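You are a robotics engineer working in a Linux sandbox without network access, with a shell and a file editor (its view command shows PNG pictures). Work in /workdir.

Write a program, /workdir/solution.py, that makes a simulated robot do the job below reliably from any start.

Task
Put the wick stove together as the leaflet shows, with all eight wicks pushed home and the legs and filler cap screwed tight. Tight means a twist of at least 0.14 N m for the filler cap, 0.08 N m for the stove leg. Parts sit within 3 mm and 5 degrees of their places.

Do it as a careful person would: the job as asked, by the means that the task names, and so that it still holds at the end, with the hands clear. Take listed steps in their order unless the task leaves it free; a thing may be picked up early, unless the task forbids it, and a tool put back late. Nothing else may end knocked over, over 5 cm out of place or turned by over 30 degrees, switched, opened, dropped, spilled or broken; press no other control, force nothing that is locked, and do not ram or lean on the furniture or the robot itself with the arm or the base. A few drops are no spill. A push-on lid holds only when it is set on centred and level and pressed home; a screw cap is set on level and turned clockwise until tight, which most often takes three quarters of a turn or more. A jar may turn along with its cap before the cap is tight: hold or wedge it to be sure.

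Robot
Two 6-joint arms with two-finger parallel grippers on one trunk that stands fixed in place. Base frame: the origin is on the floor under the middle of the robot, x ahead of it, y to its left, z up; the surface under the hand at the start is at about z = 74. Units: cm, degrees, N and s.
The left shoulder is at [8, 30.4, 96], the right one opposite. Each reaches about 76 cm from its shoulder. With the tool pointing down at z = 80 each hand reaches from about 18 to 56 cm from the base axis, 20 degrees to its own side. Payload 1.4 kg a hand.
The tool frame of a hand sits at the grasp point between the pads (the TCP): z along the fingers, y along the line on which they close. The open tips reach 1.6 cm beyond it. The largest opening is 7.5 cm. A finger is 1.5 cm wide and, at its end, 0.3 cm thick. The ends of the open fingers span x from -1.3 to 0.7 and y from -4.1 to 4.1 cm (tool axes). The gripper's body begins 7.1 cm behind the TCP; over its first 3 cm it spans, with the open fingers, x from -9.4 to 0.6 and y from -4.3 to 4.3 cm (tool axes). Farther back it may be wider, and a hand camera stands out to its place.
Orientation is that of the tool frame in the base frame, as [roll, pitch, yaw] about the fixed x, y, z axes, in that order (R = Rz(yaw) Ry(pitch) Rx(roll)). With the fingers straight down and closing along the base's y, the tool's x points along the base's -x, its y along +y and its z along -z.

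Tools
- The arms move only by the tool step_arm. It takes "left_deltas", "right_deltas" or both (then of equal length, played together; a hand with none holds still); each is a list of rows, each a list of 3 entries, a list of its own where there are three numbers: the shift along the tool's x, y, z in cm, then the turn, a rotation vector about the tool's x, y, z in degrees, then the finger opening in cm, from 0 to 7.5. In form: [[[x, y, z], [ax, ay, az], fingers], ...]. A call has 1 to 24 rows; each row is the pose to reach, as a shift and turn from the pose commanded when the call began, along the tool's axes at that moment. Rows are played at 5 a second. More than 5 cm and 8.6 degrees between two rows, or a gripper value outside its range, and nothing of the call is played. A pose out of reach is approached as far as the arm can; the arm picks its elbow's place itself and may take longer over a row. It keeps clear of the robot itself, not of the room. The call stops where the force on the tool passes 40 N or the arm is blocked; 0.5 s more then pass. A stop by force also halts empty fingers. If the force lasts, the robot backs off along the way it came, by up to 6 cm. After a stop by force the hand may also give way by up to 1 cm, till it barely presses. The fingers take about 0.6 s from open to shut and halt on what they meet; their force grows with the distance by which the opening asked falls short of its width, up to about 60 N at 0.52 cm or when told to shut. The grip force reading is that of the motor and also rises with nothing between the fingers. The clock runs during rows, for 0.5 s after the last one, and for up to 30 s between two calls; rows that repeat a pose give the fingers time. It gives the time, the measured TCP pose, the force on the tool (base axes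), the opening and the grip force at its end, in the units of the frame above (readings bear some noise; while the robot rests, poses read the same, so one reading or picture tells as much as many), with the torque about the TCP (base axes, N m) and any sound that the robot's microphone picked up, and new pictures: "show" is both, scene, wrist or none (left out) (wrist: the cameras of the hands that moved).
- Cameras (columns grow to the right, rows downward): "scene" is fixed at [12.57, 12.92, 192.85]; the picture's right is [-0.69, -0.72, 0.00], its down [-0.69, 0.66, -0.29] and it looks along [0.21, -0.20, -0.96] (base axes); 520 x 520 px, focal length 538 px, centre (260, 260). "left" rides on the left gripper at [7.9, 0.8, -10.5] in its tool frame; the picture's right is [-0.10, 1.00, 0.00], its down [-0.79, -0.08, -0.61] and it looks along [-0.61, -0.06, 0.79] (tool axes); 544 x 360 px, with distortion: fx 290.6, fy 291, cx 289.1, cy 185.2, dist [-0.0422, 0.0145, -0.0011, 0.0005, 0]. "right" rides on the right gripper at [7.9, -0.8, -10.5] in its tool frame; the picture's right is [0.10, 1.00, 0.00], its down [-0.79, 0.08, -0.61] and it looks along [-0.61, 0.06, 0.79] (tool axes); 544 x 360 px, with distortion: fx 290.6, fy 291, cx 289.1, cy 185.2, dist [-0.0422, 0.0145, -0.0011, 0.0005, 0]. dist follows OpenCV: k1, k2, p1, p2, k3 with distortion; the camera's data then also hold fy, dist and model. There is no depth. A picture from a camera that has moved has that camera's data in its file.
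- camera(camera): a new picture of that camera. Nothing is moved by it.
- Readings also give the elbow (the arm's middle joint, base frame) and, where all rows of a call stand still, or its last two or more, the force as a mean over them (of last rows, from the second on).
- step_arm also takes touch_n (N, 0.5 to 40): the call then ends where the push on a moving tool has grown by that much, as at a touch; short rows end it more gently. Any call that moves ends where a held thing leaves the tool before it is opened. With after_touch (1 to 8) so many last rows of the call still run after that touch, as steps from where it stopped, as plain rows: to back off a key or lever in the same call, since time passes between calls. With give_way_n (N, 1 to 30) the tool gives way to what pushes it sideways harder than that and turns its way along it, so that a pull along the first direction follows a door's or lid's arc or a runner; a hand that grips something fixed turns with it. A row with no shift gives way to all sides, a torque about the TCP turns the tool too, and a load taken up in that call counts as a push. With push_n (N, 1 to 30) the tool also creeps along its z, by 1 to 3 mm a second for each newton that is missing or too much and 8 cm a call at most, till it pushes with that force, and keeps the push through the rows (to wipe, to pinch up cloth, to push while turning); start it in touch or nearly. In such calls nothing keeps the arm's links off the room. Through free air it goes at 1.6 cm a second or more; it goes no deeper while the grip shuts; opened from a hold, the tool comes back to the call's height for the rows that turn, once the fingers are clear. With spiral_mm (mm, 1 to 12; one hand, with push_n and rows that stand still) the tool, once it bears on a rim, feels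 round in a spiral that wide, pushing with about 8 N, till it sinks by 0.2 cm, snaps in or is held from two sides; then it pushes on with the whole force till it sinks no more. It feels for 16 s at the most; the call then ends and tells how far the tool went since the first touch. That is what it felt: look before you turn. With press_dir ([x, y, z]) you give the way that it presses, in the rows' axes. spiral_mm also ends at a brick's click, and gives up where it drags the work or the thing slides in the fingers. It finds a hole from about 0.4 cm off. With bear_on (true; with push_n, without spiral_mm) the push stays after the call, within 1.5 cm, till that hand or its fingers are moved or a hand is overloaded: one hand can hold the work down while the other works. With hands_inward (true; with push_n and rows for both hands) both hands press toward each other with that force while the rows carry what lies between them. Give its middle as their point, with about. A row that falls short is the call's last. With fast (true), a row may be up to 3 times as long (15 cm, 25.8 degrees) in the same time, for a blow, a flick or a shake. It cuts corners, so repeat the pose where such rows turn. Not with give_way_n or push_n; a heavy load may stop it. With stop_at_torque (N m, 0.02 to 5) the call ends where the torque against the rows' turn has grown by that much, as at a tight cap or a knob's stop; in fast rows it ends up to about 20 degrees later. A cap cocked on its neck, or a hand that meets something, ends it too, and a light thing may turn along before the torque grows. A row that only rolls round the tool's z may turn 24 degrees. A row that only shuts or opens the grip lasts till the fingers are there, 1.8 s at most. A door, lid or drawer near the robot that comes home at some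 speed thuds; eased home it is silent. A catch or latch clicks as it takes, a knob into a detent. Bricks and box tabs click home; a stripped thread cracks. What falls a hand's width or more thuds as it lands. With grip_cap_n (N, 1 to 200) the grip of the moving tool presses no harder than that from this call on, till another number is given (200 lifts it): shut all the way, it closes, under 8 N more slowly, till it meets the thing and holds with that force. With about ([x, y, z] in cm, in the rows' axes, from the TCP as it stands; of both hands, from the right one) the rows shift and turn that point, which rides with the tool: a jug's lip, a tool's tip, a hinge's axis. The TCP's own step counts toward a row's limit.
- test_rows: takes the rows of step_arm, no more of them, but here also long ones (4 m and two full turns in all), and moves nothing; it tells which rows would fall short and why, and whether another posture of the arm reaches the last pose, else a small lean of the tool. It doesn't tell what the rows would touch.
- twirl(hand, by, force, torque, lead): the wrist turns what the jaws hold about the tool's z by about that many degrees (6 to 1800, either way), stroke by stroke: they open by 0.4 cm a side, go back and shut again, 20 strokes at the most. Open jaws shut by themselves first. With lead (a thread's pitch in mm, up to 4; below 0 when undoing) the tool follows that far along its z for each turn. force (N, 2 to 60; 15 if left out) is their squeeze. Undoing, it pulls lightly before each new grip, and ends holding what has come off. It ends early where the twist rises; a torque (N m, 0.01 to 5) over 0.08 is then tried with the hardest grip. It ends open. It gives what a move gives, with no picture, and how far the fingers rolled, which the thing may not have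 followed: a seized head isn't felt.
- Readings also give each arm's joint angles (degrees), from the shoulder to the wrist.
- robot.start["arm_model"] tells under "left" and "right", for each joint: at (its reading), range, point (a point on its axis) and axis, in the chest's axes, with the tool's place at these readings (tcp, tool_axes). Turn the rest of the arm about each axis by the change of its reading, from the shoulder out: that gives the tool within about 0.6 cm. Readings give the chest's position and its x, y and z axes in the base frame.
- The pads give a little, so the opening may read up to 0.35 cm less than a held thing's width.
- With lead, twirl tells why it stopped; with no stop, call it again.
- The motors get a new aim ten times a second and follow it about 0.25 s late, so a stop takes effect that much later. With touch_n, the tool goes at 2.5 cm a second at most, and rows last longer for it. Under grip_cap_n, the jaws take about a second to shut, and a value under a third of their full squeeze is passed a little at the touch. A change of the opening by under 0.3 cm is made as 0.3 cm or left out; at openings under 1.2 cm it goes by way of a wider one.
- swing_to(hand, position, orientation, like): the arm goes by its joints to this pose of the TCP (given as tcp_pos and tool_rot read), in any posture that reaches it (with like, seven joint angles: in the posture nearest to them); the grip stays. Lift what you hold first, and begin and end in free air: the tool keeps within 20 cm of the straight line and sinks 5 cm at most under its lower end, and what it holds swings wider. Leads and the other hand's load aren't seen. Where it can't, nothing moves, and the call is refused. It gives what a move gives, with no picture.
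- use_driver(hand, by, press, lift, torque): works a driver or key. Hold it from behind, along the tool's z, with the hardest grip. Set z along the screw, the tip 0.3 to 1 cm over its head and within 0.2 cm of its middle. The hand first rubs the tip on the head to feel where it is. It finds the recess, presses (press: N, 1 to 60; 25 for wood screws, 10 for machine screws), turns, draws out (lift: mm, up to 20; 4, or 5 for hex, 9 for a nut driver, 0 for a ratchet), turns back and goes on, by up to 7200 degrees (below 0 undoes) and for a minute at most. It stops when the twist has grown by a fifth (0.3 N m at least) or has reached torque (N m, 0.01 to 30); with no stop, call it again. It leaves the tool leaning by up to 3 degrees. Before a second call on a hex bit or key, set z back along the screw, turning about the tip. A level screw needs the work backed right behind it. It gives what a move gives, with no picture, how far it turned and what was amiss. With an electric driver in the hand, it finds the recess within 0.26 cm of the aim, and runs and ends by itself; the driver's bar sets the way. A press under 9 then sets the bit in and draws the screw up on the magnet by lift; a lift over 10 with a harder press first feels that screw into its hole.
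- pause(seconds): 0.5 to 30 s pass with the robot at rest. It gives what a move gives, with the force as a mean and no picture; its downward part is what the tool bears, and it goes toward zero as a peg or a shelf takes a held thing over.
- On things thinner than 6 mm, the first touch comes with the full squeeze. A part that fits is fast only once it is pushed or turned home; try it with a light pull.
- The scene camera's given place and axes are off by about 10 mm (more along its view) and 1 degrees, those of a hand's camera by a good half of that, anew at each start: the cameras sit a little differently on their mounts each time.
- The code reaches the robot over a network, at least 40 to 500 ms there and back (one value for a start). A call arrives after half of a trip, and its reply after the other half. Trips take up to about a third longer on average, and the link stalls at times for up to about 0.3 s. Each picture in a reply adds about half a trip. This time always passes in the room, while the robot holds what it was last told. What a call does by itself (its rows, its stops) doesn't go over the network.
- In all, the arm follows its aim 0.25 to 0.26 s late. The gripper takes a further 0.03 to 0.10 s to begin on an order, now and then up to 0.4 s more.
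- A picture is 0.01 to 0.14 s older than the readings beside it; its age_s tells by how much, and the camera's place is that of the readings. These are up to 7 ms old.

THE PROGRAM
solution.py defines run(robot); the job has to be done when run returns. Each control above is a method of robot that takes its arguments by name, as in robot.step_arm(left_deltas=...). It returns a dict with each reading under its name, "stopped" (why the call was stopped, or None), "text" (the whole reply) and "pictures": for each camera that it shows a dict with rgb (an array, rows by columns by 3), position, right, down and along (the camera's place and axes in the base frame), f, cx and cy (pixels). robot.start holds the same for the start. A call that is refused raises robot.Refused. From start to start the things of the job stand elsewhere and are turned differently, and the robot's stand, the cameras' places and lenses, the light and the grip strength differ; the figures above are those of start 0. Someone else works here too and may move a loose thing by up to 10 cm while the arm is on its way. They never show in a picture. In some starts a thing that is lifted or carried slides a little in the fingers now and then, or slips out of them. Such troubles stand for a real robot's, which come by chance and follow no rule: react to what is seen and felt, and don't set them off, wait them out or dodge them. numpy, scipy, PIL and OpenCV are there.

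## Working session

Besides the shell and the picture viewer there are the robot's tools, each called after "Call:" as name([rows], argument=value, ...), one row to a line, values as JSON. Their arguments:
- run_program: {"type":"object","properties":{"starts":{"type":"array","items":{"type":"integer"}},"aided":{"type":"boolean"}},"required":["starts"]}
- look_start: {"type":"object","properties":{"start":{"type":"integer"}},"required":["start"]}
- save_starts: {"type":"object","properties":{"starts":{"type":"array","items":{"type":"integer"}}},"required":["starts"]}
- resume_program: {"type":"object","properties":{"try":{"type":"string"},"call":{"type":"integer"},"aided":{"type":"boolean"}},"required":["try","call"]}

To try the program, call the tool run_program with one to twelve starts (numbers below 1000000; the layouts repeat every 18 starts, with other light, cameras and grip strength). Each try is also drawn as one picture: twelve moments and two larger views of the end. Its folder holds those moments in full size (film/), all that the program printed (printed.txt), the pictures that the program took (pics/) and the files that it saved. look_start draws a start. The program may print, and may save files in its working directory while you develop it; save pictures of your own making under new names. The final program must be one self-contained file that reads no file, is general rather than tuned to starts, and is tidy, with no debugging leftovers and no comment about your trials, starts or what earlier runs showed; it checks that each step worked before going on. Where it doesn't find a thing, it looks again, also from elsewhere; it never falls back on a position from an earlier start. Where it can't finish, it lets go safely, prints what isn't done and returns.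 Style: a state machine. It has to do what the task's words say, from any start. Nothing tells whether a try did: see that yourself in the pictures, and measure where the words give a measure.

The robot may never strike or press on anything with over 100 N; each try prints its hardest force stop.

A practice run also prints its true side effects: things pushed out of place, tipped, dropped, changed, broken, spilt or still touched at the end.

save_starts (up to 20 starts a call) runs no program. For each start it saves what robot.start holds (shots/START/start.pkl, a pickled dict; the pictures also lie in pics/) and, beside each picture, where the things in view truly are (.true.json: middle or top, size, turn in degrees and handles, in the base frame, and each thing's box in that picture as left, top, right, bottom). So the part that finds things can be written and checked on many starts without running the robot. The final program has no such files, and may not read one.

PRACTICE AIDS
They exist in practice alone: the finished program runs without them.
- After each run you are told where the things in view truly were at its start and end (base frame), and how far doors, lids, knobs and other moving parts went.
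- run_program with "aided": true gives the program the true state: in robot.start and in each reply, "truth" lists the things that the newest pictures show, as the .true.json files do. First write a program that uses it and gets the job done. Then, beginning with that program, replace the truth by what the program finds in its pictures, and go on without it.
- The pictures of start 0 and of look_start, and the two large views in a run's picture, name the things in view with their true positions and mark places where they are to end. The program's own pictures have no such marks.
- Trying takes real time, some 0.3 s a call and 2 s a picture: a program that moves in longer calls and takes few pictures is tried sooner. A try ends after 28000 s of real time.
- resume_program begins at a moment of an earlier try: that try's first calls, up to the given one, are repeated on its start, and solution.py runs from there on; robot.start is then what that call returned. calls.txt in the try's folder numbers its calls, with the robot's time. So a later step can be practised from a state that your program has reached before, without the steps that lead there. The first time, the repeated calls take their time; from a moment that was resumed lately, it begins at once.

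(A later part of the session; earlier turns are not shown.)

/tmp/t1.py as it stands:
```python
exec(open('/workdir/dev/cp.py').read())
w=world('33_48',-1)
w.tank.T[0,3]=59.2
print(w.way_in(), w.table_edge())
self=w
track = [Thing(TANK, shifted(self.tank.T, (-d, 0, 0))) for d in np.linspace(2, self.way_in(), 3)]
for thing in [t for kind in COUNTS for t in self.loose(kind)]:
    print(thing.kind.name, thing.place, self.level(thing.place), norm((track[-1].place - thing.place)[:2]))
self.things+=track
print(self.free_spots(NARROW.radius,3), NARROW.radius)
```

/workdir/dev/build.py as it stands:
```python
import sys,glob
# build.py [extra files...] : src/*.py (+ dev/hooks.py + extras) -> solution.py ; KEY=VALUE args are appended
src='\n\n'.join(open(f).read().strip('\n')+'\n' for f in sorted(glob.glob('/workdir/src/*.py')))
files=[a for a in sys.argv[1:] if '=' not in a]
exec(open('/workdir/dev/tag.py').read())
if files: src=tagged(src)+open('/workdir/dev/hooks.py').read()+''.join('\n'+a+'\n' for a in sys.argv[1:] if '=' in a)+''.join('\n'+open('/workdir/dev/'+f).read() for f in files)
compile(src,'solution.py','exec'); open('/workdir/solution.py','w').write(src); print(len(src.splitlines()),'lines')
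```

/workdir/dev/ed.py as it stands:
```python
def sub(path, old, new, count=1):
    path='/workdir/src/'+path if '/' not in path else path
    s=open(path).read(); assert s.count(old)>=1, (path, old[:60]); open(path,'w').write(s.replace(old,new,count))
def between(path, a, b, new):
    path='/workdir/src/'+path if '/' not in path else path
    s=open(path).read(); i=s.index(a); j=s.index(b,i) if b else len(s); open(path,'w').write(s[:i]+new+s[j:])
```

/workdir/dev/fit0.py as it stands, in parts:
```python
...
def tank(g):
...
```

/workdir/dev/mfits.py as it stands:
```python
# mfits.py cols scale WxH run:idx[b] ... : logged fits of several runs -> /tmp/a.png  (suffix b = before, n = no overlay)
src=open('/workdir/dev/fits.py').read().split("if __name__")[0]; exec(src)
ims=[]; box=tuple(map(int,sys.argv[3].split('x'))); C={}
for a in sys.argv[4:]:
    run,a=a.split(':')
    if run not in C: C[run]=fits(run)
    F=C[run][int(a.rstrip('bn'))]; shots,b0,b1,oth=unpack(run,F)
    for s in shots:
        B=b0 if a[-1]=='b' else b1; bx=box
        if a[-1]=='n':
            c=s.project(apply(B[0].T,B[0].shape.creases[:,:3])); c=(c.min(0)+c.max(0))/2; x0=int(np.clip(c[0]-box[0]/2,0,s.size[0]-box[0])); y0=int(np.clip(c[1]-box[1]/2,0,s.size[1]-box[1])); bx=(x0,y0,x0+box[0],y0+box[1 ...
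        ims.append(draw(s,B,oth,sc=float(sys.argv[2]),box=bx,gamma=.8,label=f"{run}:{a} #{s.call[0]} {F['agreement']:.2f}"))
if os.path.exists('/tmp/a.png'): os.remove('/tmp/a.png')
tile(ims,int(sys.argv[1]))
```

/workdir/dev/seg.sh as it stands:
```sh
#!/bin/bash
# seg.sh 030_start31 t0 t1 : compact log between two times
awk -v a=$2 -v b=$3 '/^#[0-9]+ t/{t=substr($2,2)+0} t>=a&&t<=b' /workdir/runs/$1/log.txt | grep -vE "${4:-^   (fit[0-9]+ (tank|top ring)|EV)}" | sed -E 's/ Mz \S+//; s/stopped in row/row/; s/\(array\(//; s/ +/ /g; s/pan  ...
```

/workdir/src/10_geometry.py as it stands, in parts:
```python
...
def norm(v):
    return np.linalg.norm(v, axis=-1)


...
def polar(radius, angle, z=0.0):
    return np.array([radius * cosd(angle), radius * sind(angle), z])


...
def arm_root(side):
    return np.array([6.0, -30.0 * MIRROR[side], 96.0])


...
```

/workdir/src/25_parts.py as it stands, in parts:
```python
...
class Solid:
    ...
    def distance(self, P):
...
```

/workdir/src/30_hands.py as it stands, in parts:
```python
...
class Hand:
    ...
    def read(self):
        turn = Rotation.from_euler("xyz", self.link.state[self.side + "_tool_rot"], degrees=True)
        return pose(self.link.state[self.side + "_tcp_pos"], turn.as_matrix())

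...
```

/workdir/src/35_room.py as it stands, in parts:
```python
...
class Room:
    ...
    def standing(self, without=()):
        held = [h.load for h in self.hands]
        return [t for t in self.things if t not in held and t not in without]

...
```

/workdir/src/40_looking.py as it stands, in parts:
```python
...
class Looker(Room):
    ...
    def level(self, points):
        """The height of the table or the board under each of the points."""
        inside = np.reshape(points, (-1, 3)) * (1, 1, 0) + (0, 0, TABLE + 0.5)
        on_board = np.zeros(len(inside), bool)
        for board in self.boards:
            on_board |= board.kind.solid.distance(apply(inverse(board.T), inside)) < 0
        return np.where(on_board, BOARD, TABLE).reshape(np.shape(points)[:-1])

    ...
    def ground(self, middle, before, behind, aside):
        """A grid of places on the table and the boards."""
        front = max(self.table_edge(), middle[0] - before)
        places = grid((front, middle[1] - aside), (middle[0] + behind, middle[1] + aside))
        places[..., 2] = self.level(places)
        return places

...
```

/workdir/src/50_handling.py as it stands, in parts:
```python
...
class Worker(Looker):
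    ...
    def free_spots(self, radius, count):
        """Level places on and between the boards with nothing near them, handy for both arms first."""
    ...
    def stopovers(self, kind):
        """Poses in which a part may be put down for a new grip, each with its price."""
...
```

```bash
cd /workdir && python3 - <<'E'
exec(open('dev/ed.py').read())
between('50_handling.py','    def free_spots(','    def stopovers(','''    def free_spots(self, radius, count):
        """Level places on and between the boards with nothing near them, roomy and handy for both arms first."""
        front = max(board.place[0] for board in self.boards) - 15 + radius
        spots = []
        for margin, aside, stride in ((3.0, 32, 5), (2.0, 42, 4), (1.0, 42, 3)):
            places = self.ground(self.tank.place, self.tank.place[0] - front, 8, aside)
            places = places[::stride, ::stride].reshape(-1, 3)
            for r in np.arange(radius + margin, 0, -1.0):
                probes = places[:, None] + [polar(r, a, 0.7) for a in range(0, 360, 20)]
                room = self.distance(probes.reshape(-1, 3), self.standing()).reshape(probes.shape[:2])
                places = places[((room > 0.6) & (self.level(probes) == places[:, 2:])).all(1)]
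            reach = np.max([np.abs(norm((places - arm_root(hand.side))[:, :2]) - 40) for hand in self.hands], 0)
            for place in places[np.argsort(reach)]:
                if len(spots) < count and all(norm(place - spot) > 8 for spot in spots):
                    spots.append(place)
            if len(spots) >= min(count, 2):
                break
        return spots

''')
E
python3 dev/build.py x4.py; python3 /tmp/t1.py | tail -1; W=140 dev/seg.sh 033_start49 1440 1660 | grep -v "tank\|top ring" | awk 'NR<=32 || /1[56][0-9][0-9] /||1' | sed -n '1,30p;62,110p'
```

```text
2686 lines
[array([47.22, 21.81, 75.  ]), array([ 51.72, -16.29,  75.  ]), array([ 61.62, -26.19,  75.  ])] 2.65
#815 t1440 l 3x 0.5cm 1d touch_=16 > 37.30,8.03,94.27 F 5,-3,2 o 4.39 
#816 t1441 l 1x 0.2cm 0d > 37.30,8.07,94.32 F 2,-4,-2 o 4.39 
#817 t1442 l 1x 0.0cm 0d > 36.98,7.96,94.39 F 1,-3,0 o 5.74 
#818 t1444 l 3x 3.5cm 0d > 37.71,8.08,98.04 F -4,3,-2 o 5.78 
 INSPECT [0.05 0.02 0.52]
 TRUE [-0. , 0. , -0.12]), 0)
== checkpoint 821 17 done real 2390s cpu 302s
-- fetch rest 
 PLAN rest [ 25.55 -20.71 73.99] 14s right 10 0.85 14.8 [36.85 -5.68 75. ]
-- pick_up rest 
#822 t1461 r 10x 29.4cm 48d > 26.55,-21.76,79.76 F 1,2,-2 o 2.44 
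#823 t1463 r 6x 0.0cm 0d > 26.58,-21.82,79.76 F 1,2,-1 o 2.44 
#824 t1465 r 6x 0.8cm 1d > 27.10,-21.19,79.89 F 1,0,-1 o 2.44 
 fit543 rest [825] a=0.55 n=31 d=1.10,0.25,-0.08 r=-0.0,-0.2,0.9
 fit544 rest1 [825] a=0.42 n=69 d=0.05,0.29,-0.13 r=0.2,-0.2,-0.4
 fit545 rest [825] a=0.67 n=46 d=1.11,-0.59,-0.19 r=-5.0,-4.5,-0.6
 fit546 rest1 [825] a=0.43 n=70 d=0.06,0.39,-0.27 r=0.9,-0.7,-0.5
#826 t1468 r 2x 1.1cm 1d > 28.17,-20.95,79.74 F -2,0,0 o 2.44 
 fit547 rest [827] a=0.60 n=48 d=-0.05,0.06,0.31 r=-0.1,-0.2,-3.5
 fit548 rest1 [827] a=0.49 n=74 d=-1.03,-0.01,-0.10 r=0.2,-0.1,-1.3
#828 t1470 r 2x 0.3cm 4d > 28.05,-20.78,80.00 F 2,0,-1 o 2.44 
 fit549 rest [829] a=0.68 n=57 d=-0.05,-0.35,0.32 r=-0.1,-0.4,1.6
 fit550 rest1 [829] a=0.40 n=73 d=-0.99,-0.12,-0.18 r=0.1,-0.2,2.6
 fit551 rest [829] a=0.45 n=40 d=0.72,-0.29,0.01 r=1.1,-2.4,1.3
 fit552 rest1 [829] a=0.35 n=65 d=0.20,-0.30,0.05 r=0.3,-2.2,1.0
#830 t1472 r 2x 0.5cm 2d > 28.01,-20.91,80.36 F 2,1,-1 o 2.44 
#831 t1474 r 6x 0.0cm 0d > 27.99,-21.16,80.35 F -0,-0,0 o 2.44 
 fit553 rest [832] a=0.70 n=57 d=0.06,-0.34,0.22 r=-0.1,-0.2,0.0
 fit554 rest1 [832] a=0.30 n=67 d=0.06,-0.12,-0.08 r=-0.0,-0.3,0.5
#833 t1476 r 4x 2.7cm 0d > 27.12,-21.69,78.53 F -1,-1,3 o 2.44 STOP row 4 (right hand): the force on the tool passed its limit at 46 N (the 
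-- fetch rest 
 PLAN rest [36.85 -5.68 75. ] 1s left 20e 4.4 2.5 
-- pick_up rest 
#857 t1532 r 19x 54.2cm 51d > 21.94,-53.76,103.16 F 1,-1,-2 o 6.01 
#858 t1538 l 24x 66.4cm 45d > 37.90,-8.40,82.20 F 0,-2,2 o 6.07 
#859 t1538 l 1x 0.0cm 0d > 37.90,-8.40,82.20 F 0,-1,2 o 6.07 
#860 t1540 l 6x 0.0cm 0d > 37.98,-8.31,82.04 F 1,-2,1 o 6.07 
#861 t1542 l 6x 0.9cm 1d > 37.08,-8.42,81.73 F 2,-2,1 o 6.07 
 fit560 rest [862] a=0.94 n=68 d=-0.21,-0.80,0.04 r=-0.0,-0.1,0.0
 fit561 rest1 [862] a=0.98 n=82 d=-0.22,-0.79,0.04 r=-0.0,-0.4,0.4
#863 t1544 l 2x 0.9cm 0d > 36.73,-9.23,81.85 F -4,5,2 o 6.07 
 fit562 rest [864] a=0.95 n=62 d=-0.00,0.01,0.01 r=-0.1,-0.0,-0.4
 fit563 rest1 [864] a=0.95 n=80 d=-0.01,0.02,0.01 r=-0.1,-0.3,-0.3
#865 t1546 l 4x 2.1cm 0d > 36.87,-9.31,79.85 F 0,0,2 o 6.07 
#866 t1547 l 1x 0.0cm 0d > 36.87,-9.31,79.80 F 0,-2,1 o 4.29 
#867 t1549 l 4x 3.1cm 0d > 36.82,-9.15,82.62 F 1,-1,-3 o 4.29 
-- carry rest 
#868 t1554 l 19x 36.1cm 33d > 48.99,19.93,99.77 F 6,-2,2 o 4.29 
#869 t1556 l 6x 0.0cm 0d > 49.26,19.92,100.00 F -3,1,-2 o 4.29 
#870 t1561 r 21x 61.8cm 117d > 41.12,4.92,106.24 F -4,-4,-4 o 7.49 
-- insert rest 
 PECK
 fit566 rest [871, 872] a=0.87 n=53 d=-0.24,0.11,0.20 r=0.9,0.4,0.1
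 OFF [0.22 1.61 1.76]
#873 t1563 l 3x 1.6cm 2d > 49.09,20.05,98.27 F 4,-1,1 o 4.29 
 fit569 rest [874, 875] a=0.94 n=34 d=-0.18,-0.02,0.21 r=-0.8,-1.8,1.0
 OFF [ 0.28 -0.17 2.52]
#876 t1566 l 2x 0.1cm 3d > 49.16,20.09,98.36 F -4,2,-4 o 4.29 
 fit572 rest [877, 878] a=0.94 n=49 d=-0.20,0.08,0.27 r=-0.1,-1.1,1.3
 OFF [0.15 0.1 0.65]
#879 t1569 l 6x 0.3cm 1d > 49.13,19.88,98.26 F 1,0,-1 o 4.29 
#880 t1571 l 9x 1.2cm 0d > 49.01,19.86,97.01 F 5,-0,1 o 4.29 
 fit575 rest [881, 882] a=0.85 n=13 d=-0.02,-0.06,0.04 r=0.1,0.0,-0.1
 fit576 rest [881, 882] a=0.93 n=15 d=0.21,-0.22,-0.15 r=0.9,-0.8,-0.3
 OFF [ 0.06 -0.27 1.95]
#883 t1574 l 2x 0.2cm 2d touch_=16 > 49.04,20.02,96.93 F -2,1,1 o 4.29 
-- release rest [-22.36, -33.1 , -19.86]), 90)
#884 t1575 l 1x 0.1cm 1d > 49.01,19.91,96.97 F -2,1,-1 o 4.29 
#885 t1576 l 1x 0.0cm 0d > 49.05,19.85,97.01 F -3,1,-2 o 6.01 
#886 t1577 l 2x 2.4cm 0d > 48.96,19.89,99.28 F -3,1,-3 o 6.01 
-- inspect rest 
 fit580 rest [888, 889] a=0.85 n=39 d=-0.00,-0.06,0.16 r=0.3,-0.1,0.9
 fit581 rest [888, 889] a=0.87 n=38 d=0.37,-0.33,-0.12 r=0.3,-0.1,1.0
 fit582 rest [888, 889] a=0.90 n=39 d=-0.37,0.22,0.44 r=0.2,-0.1,0.9
 INSPECT [ 0.06 -0.04 0.96]
 TRUE [-22.36, -33.1 , -19.86]), 90)
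== checkpoint 889 18 done real 2560s cpu 339s
-- fetch rest 
 PLAN rest [ 26.6 -21.09 74.76] 28s right 0e 4.4 20.0 [ 42.85 -13.33 75. ]
```

View /workdir/runs/033_start49/film.png

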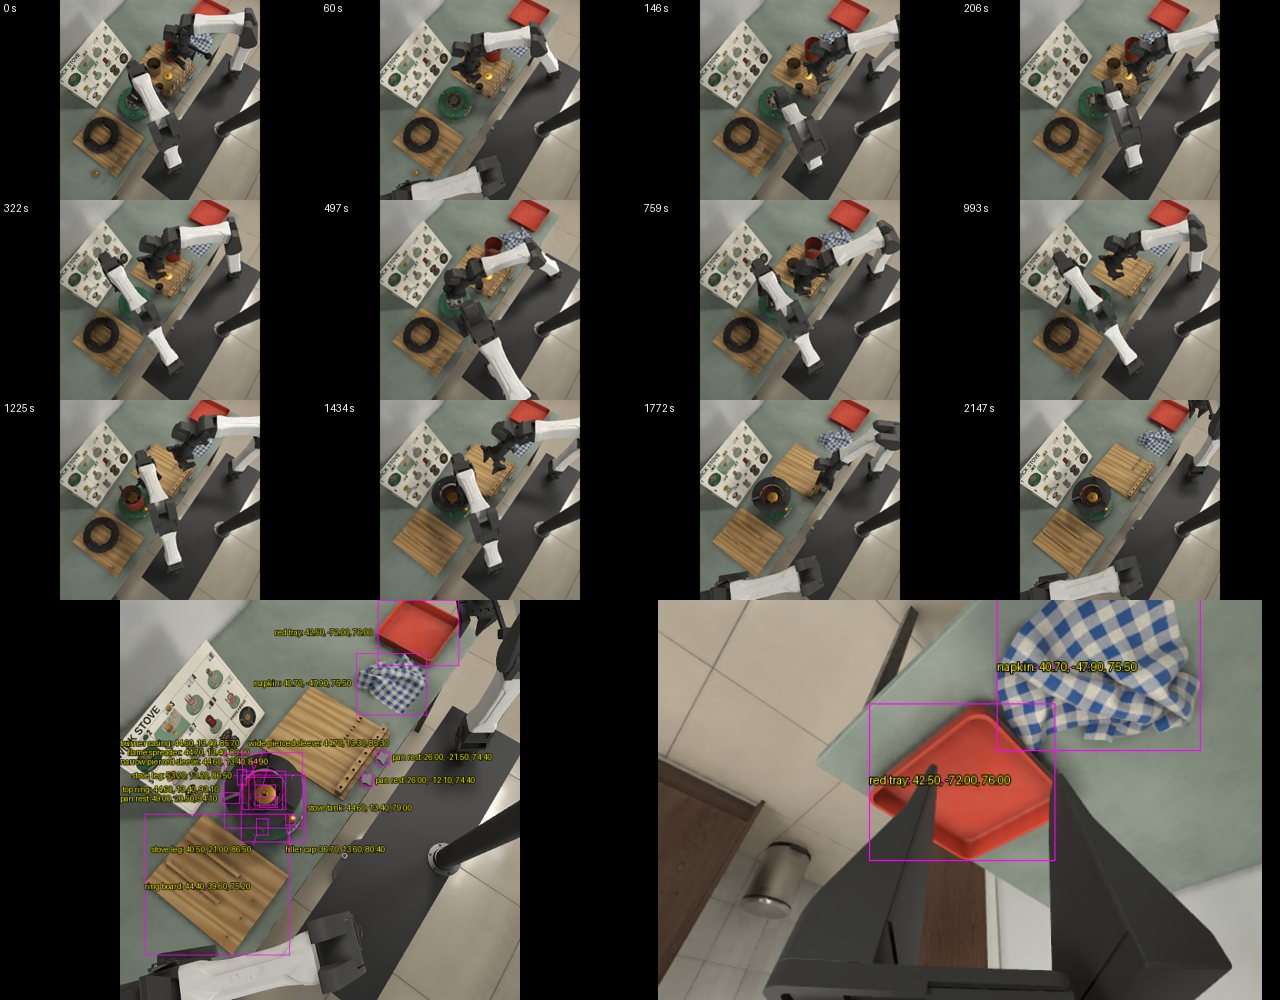

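```bash
cd /workdir && python3 dev/mfits.py 4 1.3 240x200 33_49:543b 33_49:545 33_49:547 33_49:553 | tail -3; sed -n '/    def scenery/,$p' src/40_looking.py
```

```text
    def scenery(self, hand, without=()):
        """What may hide something from a hand's camera."""
        other = self.other(hand)
        things = [t for t in self.things if t.shape and t not in without]
        return things + gripper_bodies(other.tool, other.opening) + [BEAM]

    # Where to look from

    def park(self, hand):
        side = -MIRROR[hand.side]
        goal = pose((22, side * 52, 103), tool_rotation(side * 45, 10))
        if gap(hand.tool, goal)[0] > 3:
            self.travel(hand, goal, 1.0)

    def hidden(self, hand, T, points, without=()):
        """The share of the points that a hand's camera would not see from the tool pose."""
        eye, ahead = apply(T, hand.mount[:3, 3]), apply(inverse(T @ hand.mount), points)
        bodies = self.scenery(hand, without) + gripper_bodies(T, hand.asked)
        behind = cast_all(bodies, eye, unit(points - eye))[0] < norm(points - eye) - 0.8
        return np.mean(behind | (np.abs(ahead[:, :2]) > ahead[:, 2:] * FIELD).any(1))

    def viewpoints(self, hand, points, without, distance, slant, cost):
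        """Free tool poses from which the points are in sight, best first."""
        middle, options = points.mean(0), []
        for far, yaw, pitch in itertools.product((0, 4, 9, 15), range(-90, 91, 18), range(0, 61, 10)):
            T = view_pose(hand, middle, distance + far, bearing(hand.side, middle) + yaw, pitch)
            price = strain(hand, T) + far / 4 + ((pitch + 24 - slant) / 15) ** 2
            if price < np.inf:
                options.append((price + cost(T), len(options), T, False))
        heapq.heapify(options)
        while options and options[0][0] < np.inf:
            price, index, T, checked = heapq.heappop(options)
            if checked:
                yield T
            elif self.clearance(hand, [T], WIDEST) > 2.0:
                heapq.heappush(options, (price + 15 * self.hidden(hand, T, points, without), index, T, True))

    def vantage(self, hand, thing, T, change):
        """A free tool pose from which a thing is in sight, as like T as may be after some change from 0 to 1."""
        points = apply(thing.T, thing.kind.hull)
        points = points[np.argsort(norm(points - T[:3, 3]))[:12]]
        for share in np.linspace(change, 1, 400):
            x = share * self.chance.uniform(-1, 1, 6) * (12, 12, 12, 25, 25, 70)
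            V = pose(T[:3, 3] + x[:3], from_rotvec(x[3:]) @ T[:3, :3])
            if (strain(hand, V) < np.inf and self.hidden(hand, V, points, [thing]) < 0.3
                    and self.clearance(hand, [V], hand.asked, snug=share == 0) > (1 if share else -0.3)):
                return V
        return T

    def go_to_any(self, hand, poses, tries=6):
        for T in itertools.islice(poses, tries):
            path = self.route(hand, T)
            if path is not None:
                return hand.glide(path, within=0.8)
        raise Trouble(f"the {hand.side} hand finds no place to look from")

    def view_from(self, hand, thing, points, turn, slant, distance):
        """Brings a camera to see some points on a thing, turned so far from straight ahead."""
        yaw, hand.asked = bearing(hand.side, thing.middle) + turn, WIDEST
        self.go_to_any(hand, self.viewpoints(hand, points, [thing], distance, slant,
                                             lambda T: (wrap(facing(T) - yaw) / 15) ** 2))

    def sweep(self, hand, places, count):
        """Takes pictures, each from where most is in sight of the places seen least so far."""
        self.park(self.other(hand))
        hand.grip(NEARLY_SHUT)
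        stride = max(1, min(places.shape[:2]) // 14)
        points = np.vstack([places[::stride, ::stride] + z * UP for z in (1, 9)])
        model, cover, views = hand.shot(), self.cover(), []
        model.beside_fingers()
        for target in self.chance.choice(points.reshape(-1, 3), 900):
            distance, turn, pitch = self.chance.uniform((24, -100, -15), (50, 100, 35))
            T = view_pose(hand, target, distance, bearing(hand.side, target) + turn, pitch)
            if len(views) < 200 and strain(hand, T) < 4 and self.clearance(hand, [T], NEARLY_SHUT) > 2.5:
                views.append((T, cover.sight(model.from_pose(T @ hand.mount), points)))
        chosen, seen, shots = [], 0.0, []
        while views and len(chosen) < count:
            T, sight = max(views, key=lambda view: (view[1] * np.exp(-1.2 * seen)).sum())
            views = [view for view in views if gap(view[0] @ hand.mount, T @ hand.mount)[0] > 8]
            chosen.append(T)
            seen = seen + sight
        while chosen:
            T = chosen.pop(int(np.argmin([np.dot(gap(hand.tool, T), (1, 0.4)) for T in chosen])))
            path = self.route(hand, T)
            if path is not None:
                hand.glide(path, within=0.8)
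                shots.append(hand.shot().without_cloth())
        return shots

    # What the pictures show

    def peaks(self, kind, sketch, shots, places):
        """The poses at which the shots show a sketch, best first, each with its score."""
        scores = sketch.evidence(shots, places, self.cover())
        best = scores.max(0)
        for other, place in self.blanks:
            best[(norm((places - place)[..., :2]) < 2) & (other is kind)] *= 0.7
        while best.max() > sketch.least:
            index = np.unravel_index(best.argmax(), best.shape)
            T = shifted(sketch.postures[scores[:, index[0], index[1]].argmax()], places[index])
            if self.has_room(Thing(kind, T)):
                yield best[index], T
            best[norm((places - places[index])[..., :2]) < 2.4] = 0

    def has_room(self, thing):
        """Whether no other part is known to be where this thing would be."""
        rivals = [t for t in self.things if t.kind in COUNTS or t is self.tank]
        return thing.kind not in COUNTS or self.distance(thing.middle[None] + 0.6 * UP, rivals)[0] > 0.3 and all(
            norm(thing.middle - t.middle) > 1 + t.kind.radius for t in rivals if t.kind is thing.kind)

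    def spot(self, kind, shots, places, count=1):
        """Adds up to so many things of a kind that the shots show at the places, and that bear a closer look."""
        found = []
        for sketch in itertools.takewhile(lambda _: len(found) < count, SKETCHES.get(kind, [])):
            peaks = itertools.islice(self.peaks(kind, sketch, shots, places), count + 5)
            merits, measured = {Thing(kind, T): score for score, T in peaks}, []
            while len(found) < count and max(merits.values(), default=0) > sketch.least:
                thing = max(merits, key=merits.get)
                if not self.has_room(thing) or thing in found:
                    del merits[thing]
                elif thing in measured:
                    self.things.append(thing)
                    found.append(thing)
                else:
                    merits[thing] *= self.measure(thing, shots)
                    measured.append(thing)
        return found

    def laid_flat(self, thing):
        """The pose of a thing if it did not lean."""
        lean = wrap(tilt(thing.T), 90)
        if abs(lean) < 3:
            return thing.T
        T = about(thing.middle, from_rotvec(lean * unit(np.cross(thing.T[:3, 2], UP)))) @ thing.T
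        fall = apply(T, thing.kind.hull)[:, 2].min() - self.level(thing.middle)
        return raised(T, -fall * (fall < 1.1))

    def propped(self, thing):
        """The poses in which a thing leans on a board, where lying flat would take it into the board's edge."""
        flat, poses = Thing(thing.kind, self.laid_flat(thing)), []
        hull = apply(flat.T, thing.kind.hull)
        sole = hull[hull[:, 2] < hull[:, 2].min() + 0.4]
        for board in self.boards:
            half, middle = board.kind.solid.boxes[0, 1, :2], apply(inverse(board.T), flat.middle)[:2]
            side = np.argmax(np.abs(middle) - half)
            out = np.sign(middle[side]) * board.T[:3, side]
            beyond = (sole - board.place) @ out - half[side]
            if beyond.min() < 0.1 and beyond.mean() > -0.5 and beyond.max() > 1:
                toe, lean = sole[beyond.argmax()], np.degrees(np.arctan2(BOARD - TABLE, beyond.max()))
                T = about(toe, from_rotvec(lean * np.cross(UP, out))) @ flat.T
                poses.append(shifted(T, (*(flat.middle - Thing(thing.kind, T).middle)[:2], TABLE - toe[2])))
        return poses

    def settled(self, thing):
        """The pose of a thing after a straight fall."""
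        return raised(thing.T, self.level(thing.middle) - apply(thing.T, thing.kind.hull)[:, 2].min())

    def pin_down(self, thing, shots, doubt, others, jump):
        """Fits a thing to the shots: flat, propped on a board or, if that agrees much better, leaning anyhow.

        doubt: how far it may be off sideways, upwards and in its turn. Tells how well the edges agree.
        """
        (slide, rise, turn), upright, flat = doubt, tilt(thing.T) < 45, self.laid_flat(thing)
        spin = FLAT if thing.kind.round and upright else turn
        ends = (0, 180) if thing.kind is LEG and not upright else (0,)
        stances = [(about(thing.middle, rot_z(a)) @ flat, (slide, slide, rise, 0.3, 0.3, spin), 0.0) for a in ends]
        if thing.kind in COUNTS:
            leaning = [thing.T] if gap(thing.T, flat)[1] > 10 else self.propped(thing)
            stances += [(T, (slide, slide, 0.15, 3, 3, spin), -0.05) for T in leaning]
            stances += [(thing.T, (slide, slide, 0.5, 10, 10, spin), 0.15)]
        best, pivot = 0.0, pose(thing.middle)
        for (T, spread, handicap), shape in itertools.product(stances, thing.kind.guises):
            if handicap > 0 and best > 0.6:
                break
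            body = Body(shape, T)
            outcome = match(shots, [body], spread, 0.7, 3, pivot, jump, others=others)
            if outcome.good(best + handicap):
                best, thing.T = outcome.agreement - handicap, body.T
        return best

    def measure(self, thing, shots):
        """Fits a thing that was just spotted to the shots that show it best. Tells how well they agree."""
        marks, cover = apply(thing.T, thing.kind.hull)[None], self.cover()
        shots = sorted(shots, key=lambda shot: -cover.sight(shot, marks).mean())
        shots = shots[:3 if thing.kind in COUNTS else 6]
        others = [t for t in self.things if t.shape]
        if thing.kind in (TANK, RING):
            body = Body(SKETCHES[thing.kind][0].shape, thing.T)
            match(shots, [body], [0.7, 0.7, 0.5, 2, 2, FLAT], others=others, jump=8)
            trials = [Body(thing.shape, body.T @ pose(R=rot_z(a))) for a in range(0, 360 // len(thing.kind.turns), 10)]
            marks = [fit(shots[:1], [trial], [0.3, 0.3, 0.3, 1, 1, 6], others, reaches=(6, 4, 2)) for trial in trials]
            thing.T = trials[int(np.argmax([mark.agreement for mark in marks]))].T
        return self.pin_down(thing, shots, (0.6, 0.02, 8), others, 6)

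    def search(self, kind, middle, likely=()):
        """Looks for a missing thing: at the likely poses, round the middle, then all over the table."""
        hand = self.nearest_hand(middle)
        wide = self.ground(self.tank.place, 30, 32, 62)
        halves = {h: np.array_split(wide, 2, 1)[h.side == "left"] for h in self.hands}
        for hand, places, views in ((hand, self.ground(middle, 14, 14, 14), 4), (hand, halves[hand], 6),
                                    (self.other(hand), halves[self.other(hand)], 6)):
            shots = self.sweep(hand, places, views)
            peaks = [(0.5, T) for T in likely]
            for sketch in SKETCHES.get(kind, []) + FALLEN.get(kind, []):
                peaks += itertools.islice(self.peaks(kind, sketch, shots, places), 8)
            scores = {Thing(kind, T): score for score, T in peaks}
            merits = {thing: score * self.measure(thing, shots) for thing, score in scores.items()}
            for thing in sorted(merits, key=merits.get, reverse=True)[:3]:
                if merits[thing] > 0.1 and self.bears_out(thing):
                    return
        self.blanks = []
        raise Trouble(f"no {kind.name} is to be found")

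    def bears_out(self, thing):
        """Adds a thing if close looks from two of three sides show it at one place."""
        hand, places = self.nearest_hand(thing.middle), []
        self.things.append(thing)
        try:
            self.park(self.other(hand))
            for turn in (-45, 45, 0):
                self.view_from(hand, thing, apply(thing.T, thing.kind.hull), turn, 35, 17 + thing.kind.height / 2)
                if self.look_at(thing, hand):
                    if any(norm(thing.middle - place) < 1.0 for place in places):
                        return True
                    places.append(thing.middle)
        except Trouble:
            pass
        self.things.remove(thing)
        self.blanks.append((thing.kind, thing.middle))
        return False

    def homes(self, kind):
        """The free ones of the poses at which parts of a kind are stored."""
        base, poses = {WICK: (self.rack, RACK_HOLES), LEG: (self.boards[0], LEG_STANDS)}.get(kind, (None, []))
        return [base.T @ T for T in poses if self.has_room(Thing(kind, base.T @ T))]

    def in_rack(self, thing):
        return thing.kind is WICK and self.distance(apply(thing.T, [2 * UP]), [self.rack])[0] < 0

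    def look_at(self, thing, hand):
        """Sets a thing to where a hand's camera sees it. Tells whether it does."""
        shot, doubt, jump = hand.shot(), (0.6, 0.15, 4), 22
        if self.in_rack(thing):
            group = [self.rack, *filter(self.in_rack, self.things)]
            bodies = [Body(t.shape, raised(t.T, BOARD - self.rack.place[2])) for t in group]
            if match([shot], bodies, (0.6, 0.6, 0.35, FLAT, FLAT, 0.6), 0.7, 3, pose(thing.middle), jump,
                     others=self.scenery(hand, group)).good():
                doubt, jump = (0.15, 0.05, 4), 6
                for member, body in zip(group, bodies):
                    member.T = body.T
        shot = shot if tilt(thing.T) < 45 else shot.without_cloth()
        return self.pin_down(thing, [shot], doubt, self.scenery(hand, [thing]), jump) > 0.42

    # The first survey

    def find_tank(self):
        middle = np.array([46.0, 8.0, TABLE])
        self.things = [Thing(UNSEEN, pose(middle - (7, 0, 0)))]
        for hand, aside in itertools.product(self.hands, (20, 35)):
            for shot in self.sweep(hand, self.ground(middle, 14, 16, aside), 2):
                for tank in self.spot(TANK, [shot], self.ground(middle, 22, 24, aside + 10)):
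                    if match([shot], [tank], [1, 1, 1, 3, 3, 3], frame=pose(tank.middle), jump=10).good(0.65, 100):
                        tank.T, tank.fitted = levelled(about(shot.eye, turn_onto(tank.T[:3, 2], UP)) @ tank.T), True
                        self.tank, self.things = tank, [tank, Thing(UNSEEN, pose(tank.place))]
                        return
                    self.things.remove(tank)
        raise Trouble("no tank is to be found")

    def circle_tank(self, hand):
        """Pictures of the tank from several sides."""
        self.park(self.other(hand))
        points, shots = apply(self.tank.T, TUBES + STUDS), []
        for turn, slant, distance in ((-45, 35, 24), (-30, 60, 24), (0, 35, 28), (30, 60, 24), (45, 35, 24)):
            self.view_from(hand, self.tank, points, -MIRROR[hand.side] * turn, slant, distance)
            shots.append(hand.shot().without_cloth())
        return shots

    def measure_arms(self, shots):
        """Calibrates both arms on the shots that show the tank."""
        sightings = []
        for shot in map(reposed, shots):
            body = Body(TANK.shape, self.tank.T)
            if shot.shows(shot.project(self.tank.middle), 20) and match(
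                    [shot], [body], [1, 1, 1, 3, 3, 3], 0.75, 6, raised(body.T, 8), jump=60,
                    reaches=(8, 5, 3.5, 2.5, 2, 2)).good(0.68, 150):
                sightings.append((*shot.taken[:2], inverse(shot.T) @ body.T))
        if any(sum(hand is seer for seer, _, _ in sightings) < 3 for hand in self.hands):
            raise Trouble("the tank is not seen well enough to calibrate the arms")
        self.tank.T = calibrate(self.hands, sightings, self.tank.T)

    def survey(self):
        """Finds the tank, calibrates the arms, and finds all that stands on the table."""
        self.boards, shots = [], []
        self.find_tank()
        for hand in self.hands:
            shots += self.circle_tank(hand)
            if not hand.find_mount(shots[-5:]):
                raise Trouble(f"the {hand.side} camera does not show its fingers")
            shots += self.sweep(hand, self.ground(self.tank.place - (0, 24 * MIRROR[hand.side], 0), 22, 20, 28), 6)
        self.measure_arms(shots)
        self.take_stock([reposed(shot) for shot in shots])

    def take_stock(self, shots):
        centre, unseen = self.tank.place, self.things.pop()
        for kind, x, y in ((RING_BOARD, 0, 27), (WICK_BOARD, 0, -29), (LEAFLET, 21, 0)):
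            found = self.spot(kind, shots, grid(centre + (x - 12, y - 12, 0), centre + (x + 12, y + 12, 0)))
            if not found:
                self.things.append(unseen)
                raise Trouble(f"the {kind.name} is not to be found")
            found[0].T = levelled(found[0].T)
            self.boards += found * (kind is not LEAFLET)
        self.leaflet, self.rack = self.things[-1], Thing(RACK, self.boards[1].T @ RACK_ON_BOARD)
        self.things += [self.rack] + [Thing(kind, T) for kind in COUNTS for T in self.homes(kind)]
        places = self.ground(centre, 30, 26, 56)
        for attempt in range(3):
            for kind in filter(self.missing, COUNTS):
                self.spot(kind, shots, places, self.missing(kind))
            if attempt == 2 or not any(self.missing(kind) for kind in COUNTS if kind is not REST):
                return
            self.things.append(unseen)
            for hand, half in zip(self.hands, np.array_split(places, 2, 1)[::-1]):
                shots += self.sweep(hand, half, 3)
            self.things.remove(unseen)

    # The stove as a landmark

    def anchored(self, hand, loose=1.0):
        """A picture whose camera pose is set right by the stove, and whether enough of that showed."""
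        shot, stove = hand.shot(), [t for t in self.things if t.fitted and t.kind is not WICK]
        marks, turn = [t for t in stove if t.kind is RING] or [t for t in stove if t.kind in (TANK, CAP, LEG)], 0.6
        if len(Edges(shot, marks[:1], self.scenery(hand, marks[:1]))) < 60:
            marks, turn = stove, 0.2
        spread = loose * np.array([0.4, 0.4, 0.4, turn, turn, 1.3 * turn])
        outcome = match([shot], [Body(t.shape, t.T) for t in marks], spread, 0.66, 3, pose(marks[0].middle + 3 * UP),
                        others=self.scenery(hand, marks), jump=int(10 * loose))
        if outcome.good(0.5, 25):
            shot.T = inverse(outcome.motion) @ shot.T
        return shot, outcome.good(0.5, 25)

    def move_stove(self, T):
        motion = levelled(T) @ inverse(self.tank.T)
        for thing in self.things:
            if thing.fitted:
                thing.T = motion @ thing.T

    def follow_stove(self, hand):
        """Notes how far the stove has been pushed about, as a hand's camera sees it."""
        shot, anchored = self.anchored(hand, 2.0)
        if not anchored:
            return self.find_stove(hand)
        self.move_stove(hand.tool @ hand.mount @ inverse(shot.T) @ self.tank.T)

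    def find_stove(self, hand):
        """Looks for the stove when it may have been moved or turned far."""
        stove = [t for t in self.things if t.fitted]
        hand.asked, points = WIDEST, apply(self.tank.T, TUBES + STUDS)
        for distance, slant in ((30, 45), (40, 35)):
            self.go_to_any(hand, self.viewpoints(hand, points, stove, distance, slant, lambda T: 0.0))
            shot, bodies = hand.shot(), [Body(t.shape, t.T) for t in stove]
            for spread in ([2, 2, 0.2, 0.3, 0.3, 10], [8, 8, 0.2, 0.3, 0.3, 30]):
                outcome = match([shot], bodies, spread, 0.66, 25, pose(self.tank.middle),
                                others=self.scenery(hand, stove), jump=40, reaches=(8, 5, 3.5, 2.5, 2, 2))
                if outcome.good(0.62, 100):
                    return self.move_stove(outcome.motion @ self.tank.T)
                bodies = [Body(t.shape, t.T) for t in stove]
        raise Trouble("the stove is not where it was")
```

View /tmp/a.png

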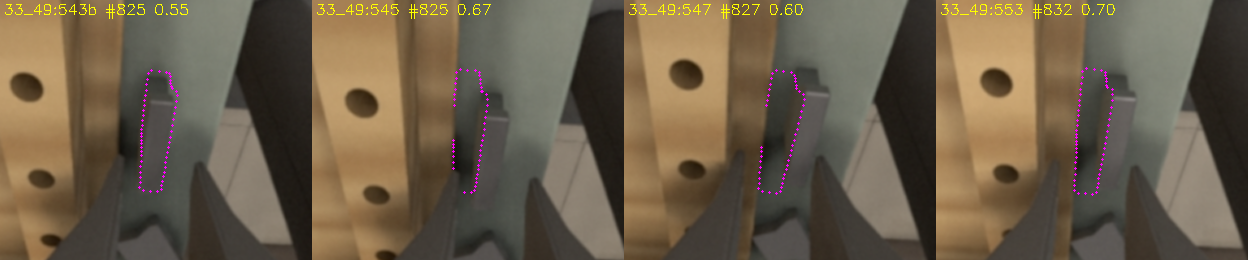

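```bash
cd /workdir && W=120 dev/seg.sh 033_start49 1580 1830 | grep -v "tank\|top ring\|rest1\|^#.* 1x\|6x 0.0cm" | cut -c1-110 | head -90
```

```text
#890 t1594 r 13x 39.5cm 77d > 28.11,-21.79,80.52 F 3,1,-1 o 6.01 
 fit583 rest [891] a=0.32 n=59 d=-1.60,0.60,0.04 r=-0.1,-0.0,1.8
 fit585 rest [891] a=0.30 n=47 d=0.54,-0.49,0.11 r=-1.4,0.1,4.5
 fit587 rest [891] a=0.38 n=61 d=0.15,0.29,0.15 r=5.7,-6.2,6.0
 VANTAGE [5. 9.]
#892 t1597 r 5x 4.6cm 9d > 31.49,-25.15,80.99 F -1,-0,1 o 6.01 
 fit589 rest [894] a=0.42 n=52 d=-0.92,0.31,-0.01 r=0.1,-0.0,2.1
 fit591 rest [894] a=0.30 n=40 d=0.67,0.78,-0.02 r=-1.9,-0.1,5.8
 fit593 rest [894] a=0.65 n=68 d=-0.24,0.34,-0.20 r=-1.6,-12.0,2.0
!! TROUBLE the rest cannot be gripped that way
-- recover rest [-22.36, -18.54, -19.86]), 90)
#897 t1604 r 3x 4.0cm 0d > 31.20,-25.32,84.98 F -0,0,-2 o 6.01 
-- fetch rest 
 PLAN rest [ 26.36 -20.75 74.57] 16s right -10 0.85 22.4 [36.85 -5.83 75. ]
-- pick_up rest 
#898 t1619 r 13x 8.0cm 93d > 26.64,-20.40,80.86 F 1,0,0 o 2.48 
 fit595 rest [899] a=0.39 n=54 d=0.26,0.25,-0.01 r=-0.0,-0.0,0.3
 fit597 rest [899] a=0.59 n=58 d=0.38,0.24,0.07 r=-0.9,1.8,-0.1
#900 t1622 r 2x 0.6cm 2d > 27.27,-20.15,81.00 F -2,-1,1 o 2.48 
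 fit599 rest [902] a=0.39 n=54 d=-0.03,0.14,-0.01 r=0.0,-0.0,-0.6
 fit601 rest [902] a=0.71 n=82 d=0.00,-0.01,-0.02 r=-0.0,3.4,-0.7
#903 t1626 r 2x 0.4cm 4d > 27.63,-20.32,80.81 F -3,-2,1 o 2.48 
 fit603 rest [904] a=0.25 n=53 d=0.46,0.16,-0.05 r=-0.0,-0.2,3.9
 fit605 rest [904] a=0.43 n=44 d=-0.11,-0.28,0.34 r=-2.8,4.3,0.9
 VANTAGE [ 4. 25.]
#905 t1630 r 5x 4.0cm 24d > 26.95,-20.73,84.79 F -2,-1,-0 o 2.48 
 fit607 rest [907] a=0.33 n=51 d=-0.22,-0.27,-0.07 r=-0.0,-0.2,0.7
 fit609 rest [907] a=0.62 n=53 d=0.15,-0.46,0.14 r=-8.4,-5.5,0.7
#908 t1635 r 5x 3.9cm 29d > 27.18,-20.07,80.88 F 1,0,2 o 2.48 
#909 t1636 r 5x 3.0cm 0d > 27.80,-20.05,78.00 F 0,0,2 o 2.48 
#911 t1640 r 6x 0.2cm 0d > 27.79,-20.07,77.99 F 0,1,-2 o 2.48 
#912 t1642 r 6x 0.2cm 1d > 27.74,-20.05,77.78 F -2,-1,2 o 2.48 
!! TROUBLE the fingers missed the rest
-- recover rest [-22.36, -18.54, -19.86]), 90)
#916 t1646 r 3x 4.1cm 0d > 27.83,-20.00,81.87 F 1,0,-2 o 2.51 
#917 t1650 l 14x 41.6cm 77d > 24.22,53.03,103.04 F 4,4,2 o 6.01 
#920 t1654 r 5x 11.5cm 18d > 27.92,-24.50,92.27 F -0,0,-1 o 1.29 
#922 t1658 r 13x 3.0cm 90d > 26.63,-24.43,95.03 F 1,2,1 o 1.29 
#924 t1660 r 5x 10.3cm 22d > 21.97,-15.40,96.96 F -1,-2,-2 o 1.29 
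#926 t1663 r 7x 9.3cm 38d > 27.25,-11.82,90.33 F 1,-2,1 o 1.29 
 fit611 rest [923, 927, 925] a=0.35 n=152 d=-0.98,0.50,-0.01 r=-0.1,-0.2,-0.8
 fit613 rest [923, 927, 925] a=0.38 n=163 d=-0.39,0.87,-0.09 r=1.1,-10.7,-2.8
 fit615 rest [923, 927, 925] a=0.46 n=166 d=-0.09,-1.35,0.66 r=-0.1,-12.5,2.3
 fit617 rest [923, 927, 925] a=0.36 n=153 d=-0.98,0.50,-0.01 r=-0.1,-0.2,-0.8
 fit619 rest [923, 927, 925] a=0.49 n=128 d=-0.07,-0.03,-0.40 r=0.6,-2.6,0.7
 fit621 rest [923, 927, 925] a=0.49 n=169 d=-0.36,0.65,0.44 r=35.1,-2.0,13.2
 fit623 rest [925, 921, 927] a=0.36 n=128 d=-0.92,-0.13,0.01 r=-0.2,0.3,-0.7
 fit625 rest [925, 921, 927] a=0.40 n=135 d=-0.94,-0.68,-0.17 r=-9.6,3.2,-2.0
 fit627 rest [925, 921, 927] a=0.33 n=167 d=0.07,-0.09,0.01 r=-0.2,0.0,-5.5
 fit629 rest [925, 921, 927] a=0.39 n=177 d=0.21,-0.37,-0.70 r=-2.1,9.6,-6.4
#928 t1682 r 8x 12.3cm 42d > 26.06,-20.09,81.56 F -3,-0,-0 o 7.46 
 fit631 rest [929] a=0.47 n=62 d=-0.22,0.71,0.05 r=0.0,-0.0,0.1
 fit633 rest [929] a=0.78 n=59 d=-0.95,0.61,2.30 r=9.1,-5.1,2.5
#930 t1686 r 11x 3.2cm 75d > 24.26,-20.15,83.91 F -2,-2,-1 o 7.46 
 fit634 rest [931] a=0.60 n=63 d=0.55,-1.11,0.59 r=-0.1,-0.0,-1.5
#932 t1689 r 6x 1.2cm 39d > 25.14,-20.83,84.24 F -3,-1,-0 o 7.46 
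 fit636 rest [933] a=0.61 n=62 d=-0.50,0.23,-0.01 r=0.0,-0.0,1.6
-- fetch rest 
 PLAN rest [ 26.12 -11.16 74.84] 28s right 5Ls-10 3.03 39.2 [35.77 -4.76 75.43]
-- pick_up rest 
#934 t1716 r 15x 9.6cm 100d > 25.94,-12.67,79.05 F 1,-0,1 o 4.36 
 fit638 rest [935] a=0.23 n=61 d=0.01,1.22,0.05 r=-0.0,-0.2,3.7
 fit640 rest [935] a=0.27 n=62 d=-0.05,1.30,0.05 r=0.7,6.5,5.3
 VANTAGE [ 5. 26.]
#936 t1720 r 9x 5.1cm 27d > 23.47,-13.35,83.41 F -2,-1,0 o 4.36 
 fit642 rest [937] a=0.38 n=55 d=0.06,1.30,0.07 r=-0.1,0.0,5.5
 fit644 rest [937] a=0.35 n=54 d=0.13,1.30,-0.24 r=-3.6,9.2,5.5
 VANTAGE [ 5. 10.]
#938 t1723 r 5x 8.3cm 28d > 31.28,-12.06,81.11 F -3,-1,0 o 4.36 
 fit646 rest [939] a=0.32 n=60 d=0.22,0.15,0.16 r=-0.1,0.0,3.0
 fit648 rest [939] a=0.32 n=59 d=0.25,0.41,0.19 r=-10.0,3.0,4.4
#940 t1728 r 11x 5.2cm 10d > 26.44,-11.54,79.11 F 0,0,3 o 4.36 
#941 t1730 r 5x 3.1cm 0d > 26.15,-11.96,76.59 F -8,-1,32 o 4.29 
!! TROUBLE the right arm was held up
-- recover rest [-22.36, -18.54, -19.86]), 90)
#945 t1735 r 3x 4.1cm 0d > 25.97,-11.97,80.54 F 2,0,-2 o 4.36 
-- fetch rest 
 PLAN rest [ 26.05 -10.22 74.67] 36s right 40Ls-10 3.03 40.2 [ 51.42 -17.4 75.43]
-- pick_up rest 
#946 t1764 r 24x 2.1cm 172d > 26.24,-10.26,79.27 F -5,-2,2 o 4.36 
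#947 t1765 r 2x 0.7cm 7d > 26.25,-10.46,78.68 F -1,0,2 o 4.36 
 fit650 rest [948] a=0.29 n=59 d=0.42,-0.57,0.04 r=-0.1,0.0,0.3
 fit652 rest [948] a=0.37 n=59 d=0.38,-0.47,0.10 r=9.6,6.2,-0.7
 VANTAGE [ 7. 28.]
#949 t1768 r 5x 7.2cm 29d > 30.60,-14.68,82.61 F -2,-1,1 o 4.36 
 fit654 rest [950] a=0.28 n=61 d=0.15,-1.22,0.02 r=-0.2,-0.0,2.1
 fit656 rest [950] a=0.35 n=62 d=0.04,-0.56,-1.08 r=-13.1,3.1,2.9
 VANTAGE [ 3. 11.]
#951 t1772 r 5x 4.3cm 23d > 27.69,-11.45,81.81 F -2,-2,1 o 4.36 
 fit658 rest [952] a=0.33 n=60 d=-0.05,0.32,0.14 r=0.0,-0.2,1.6
```

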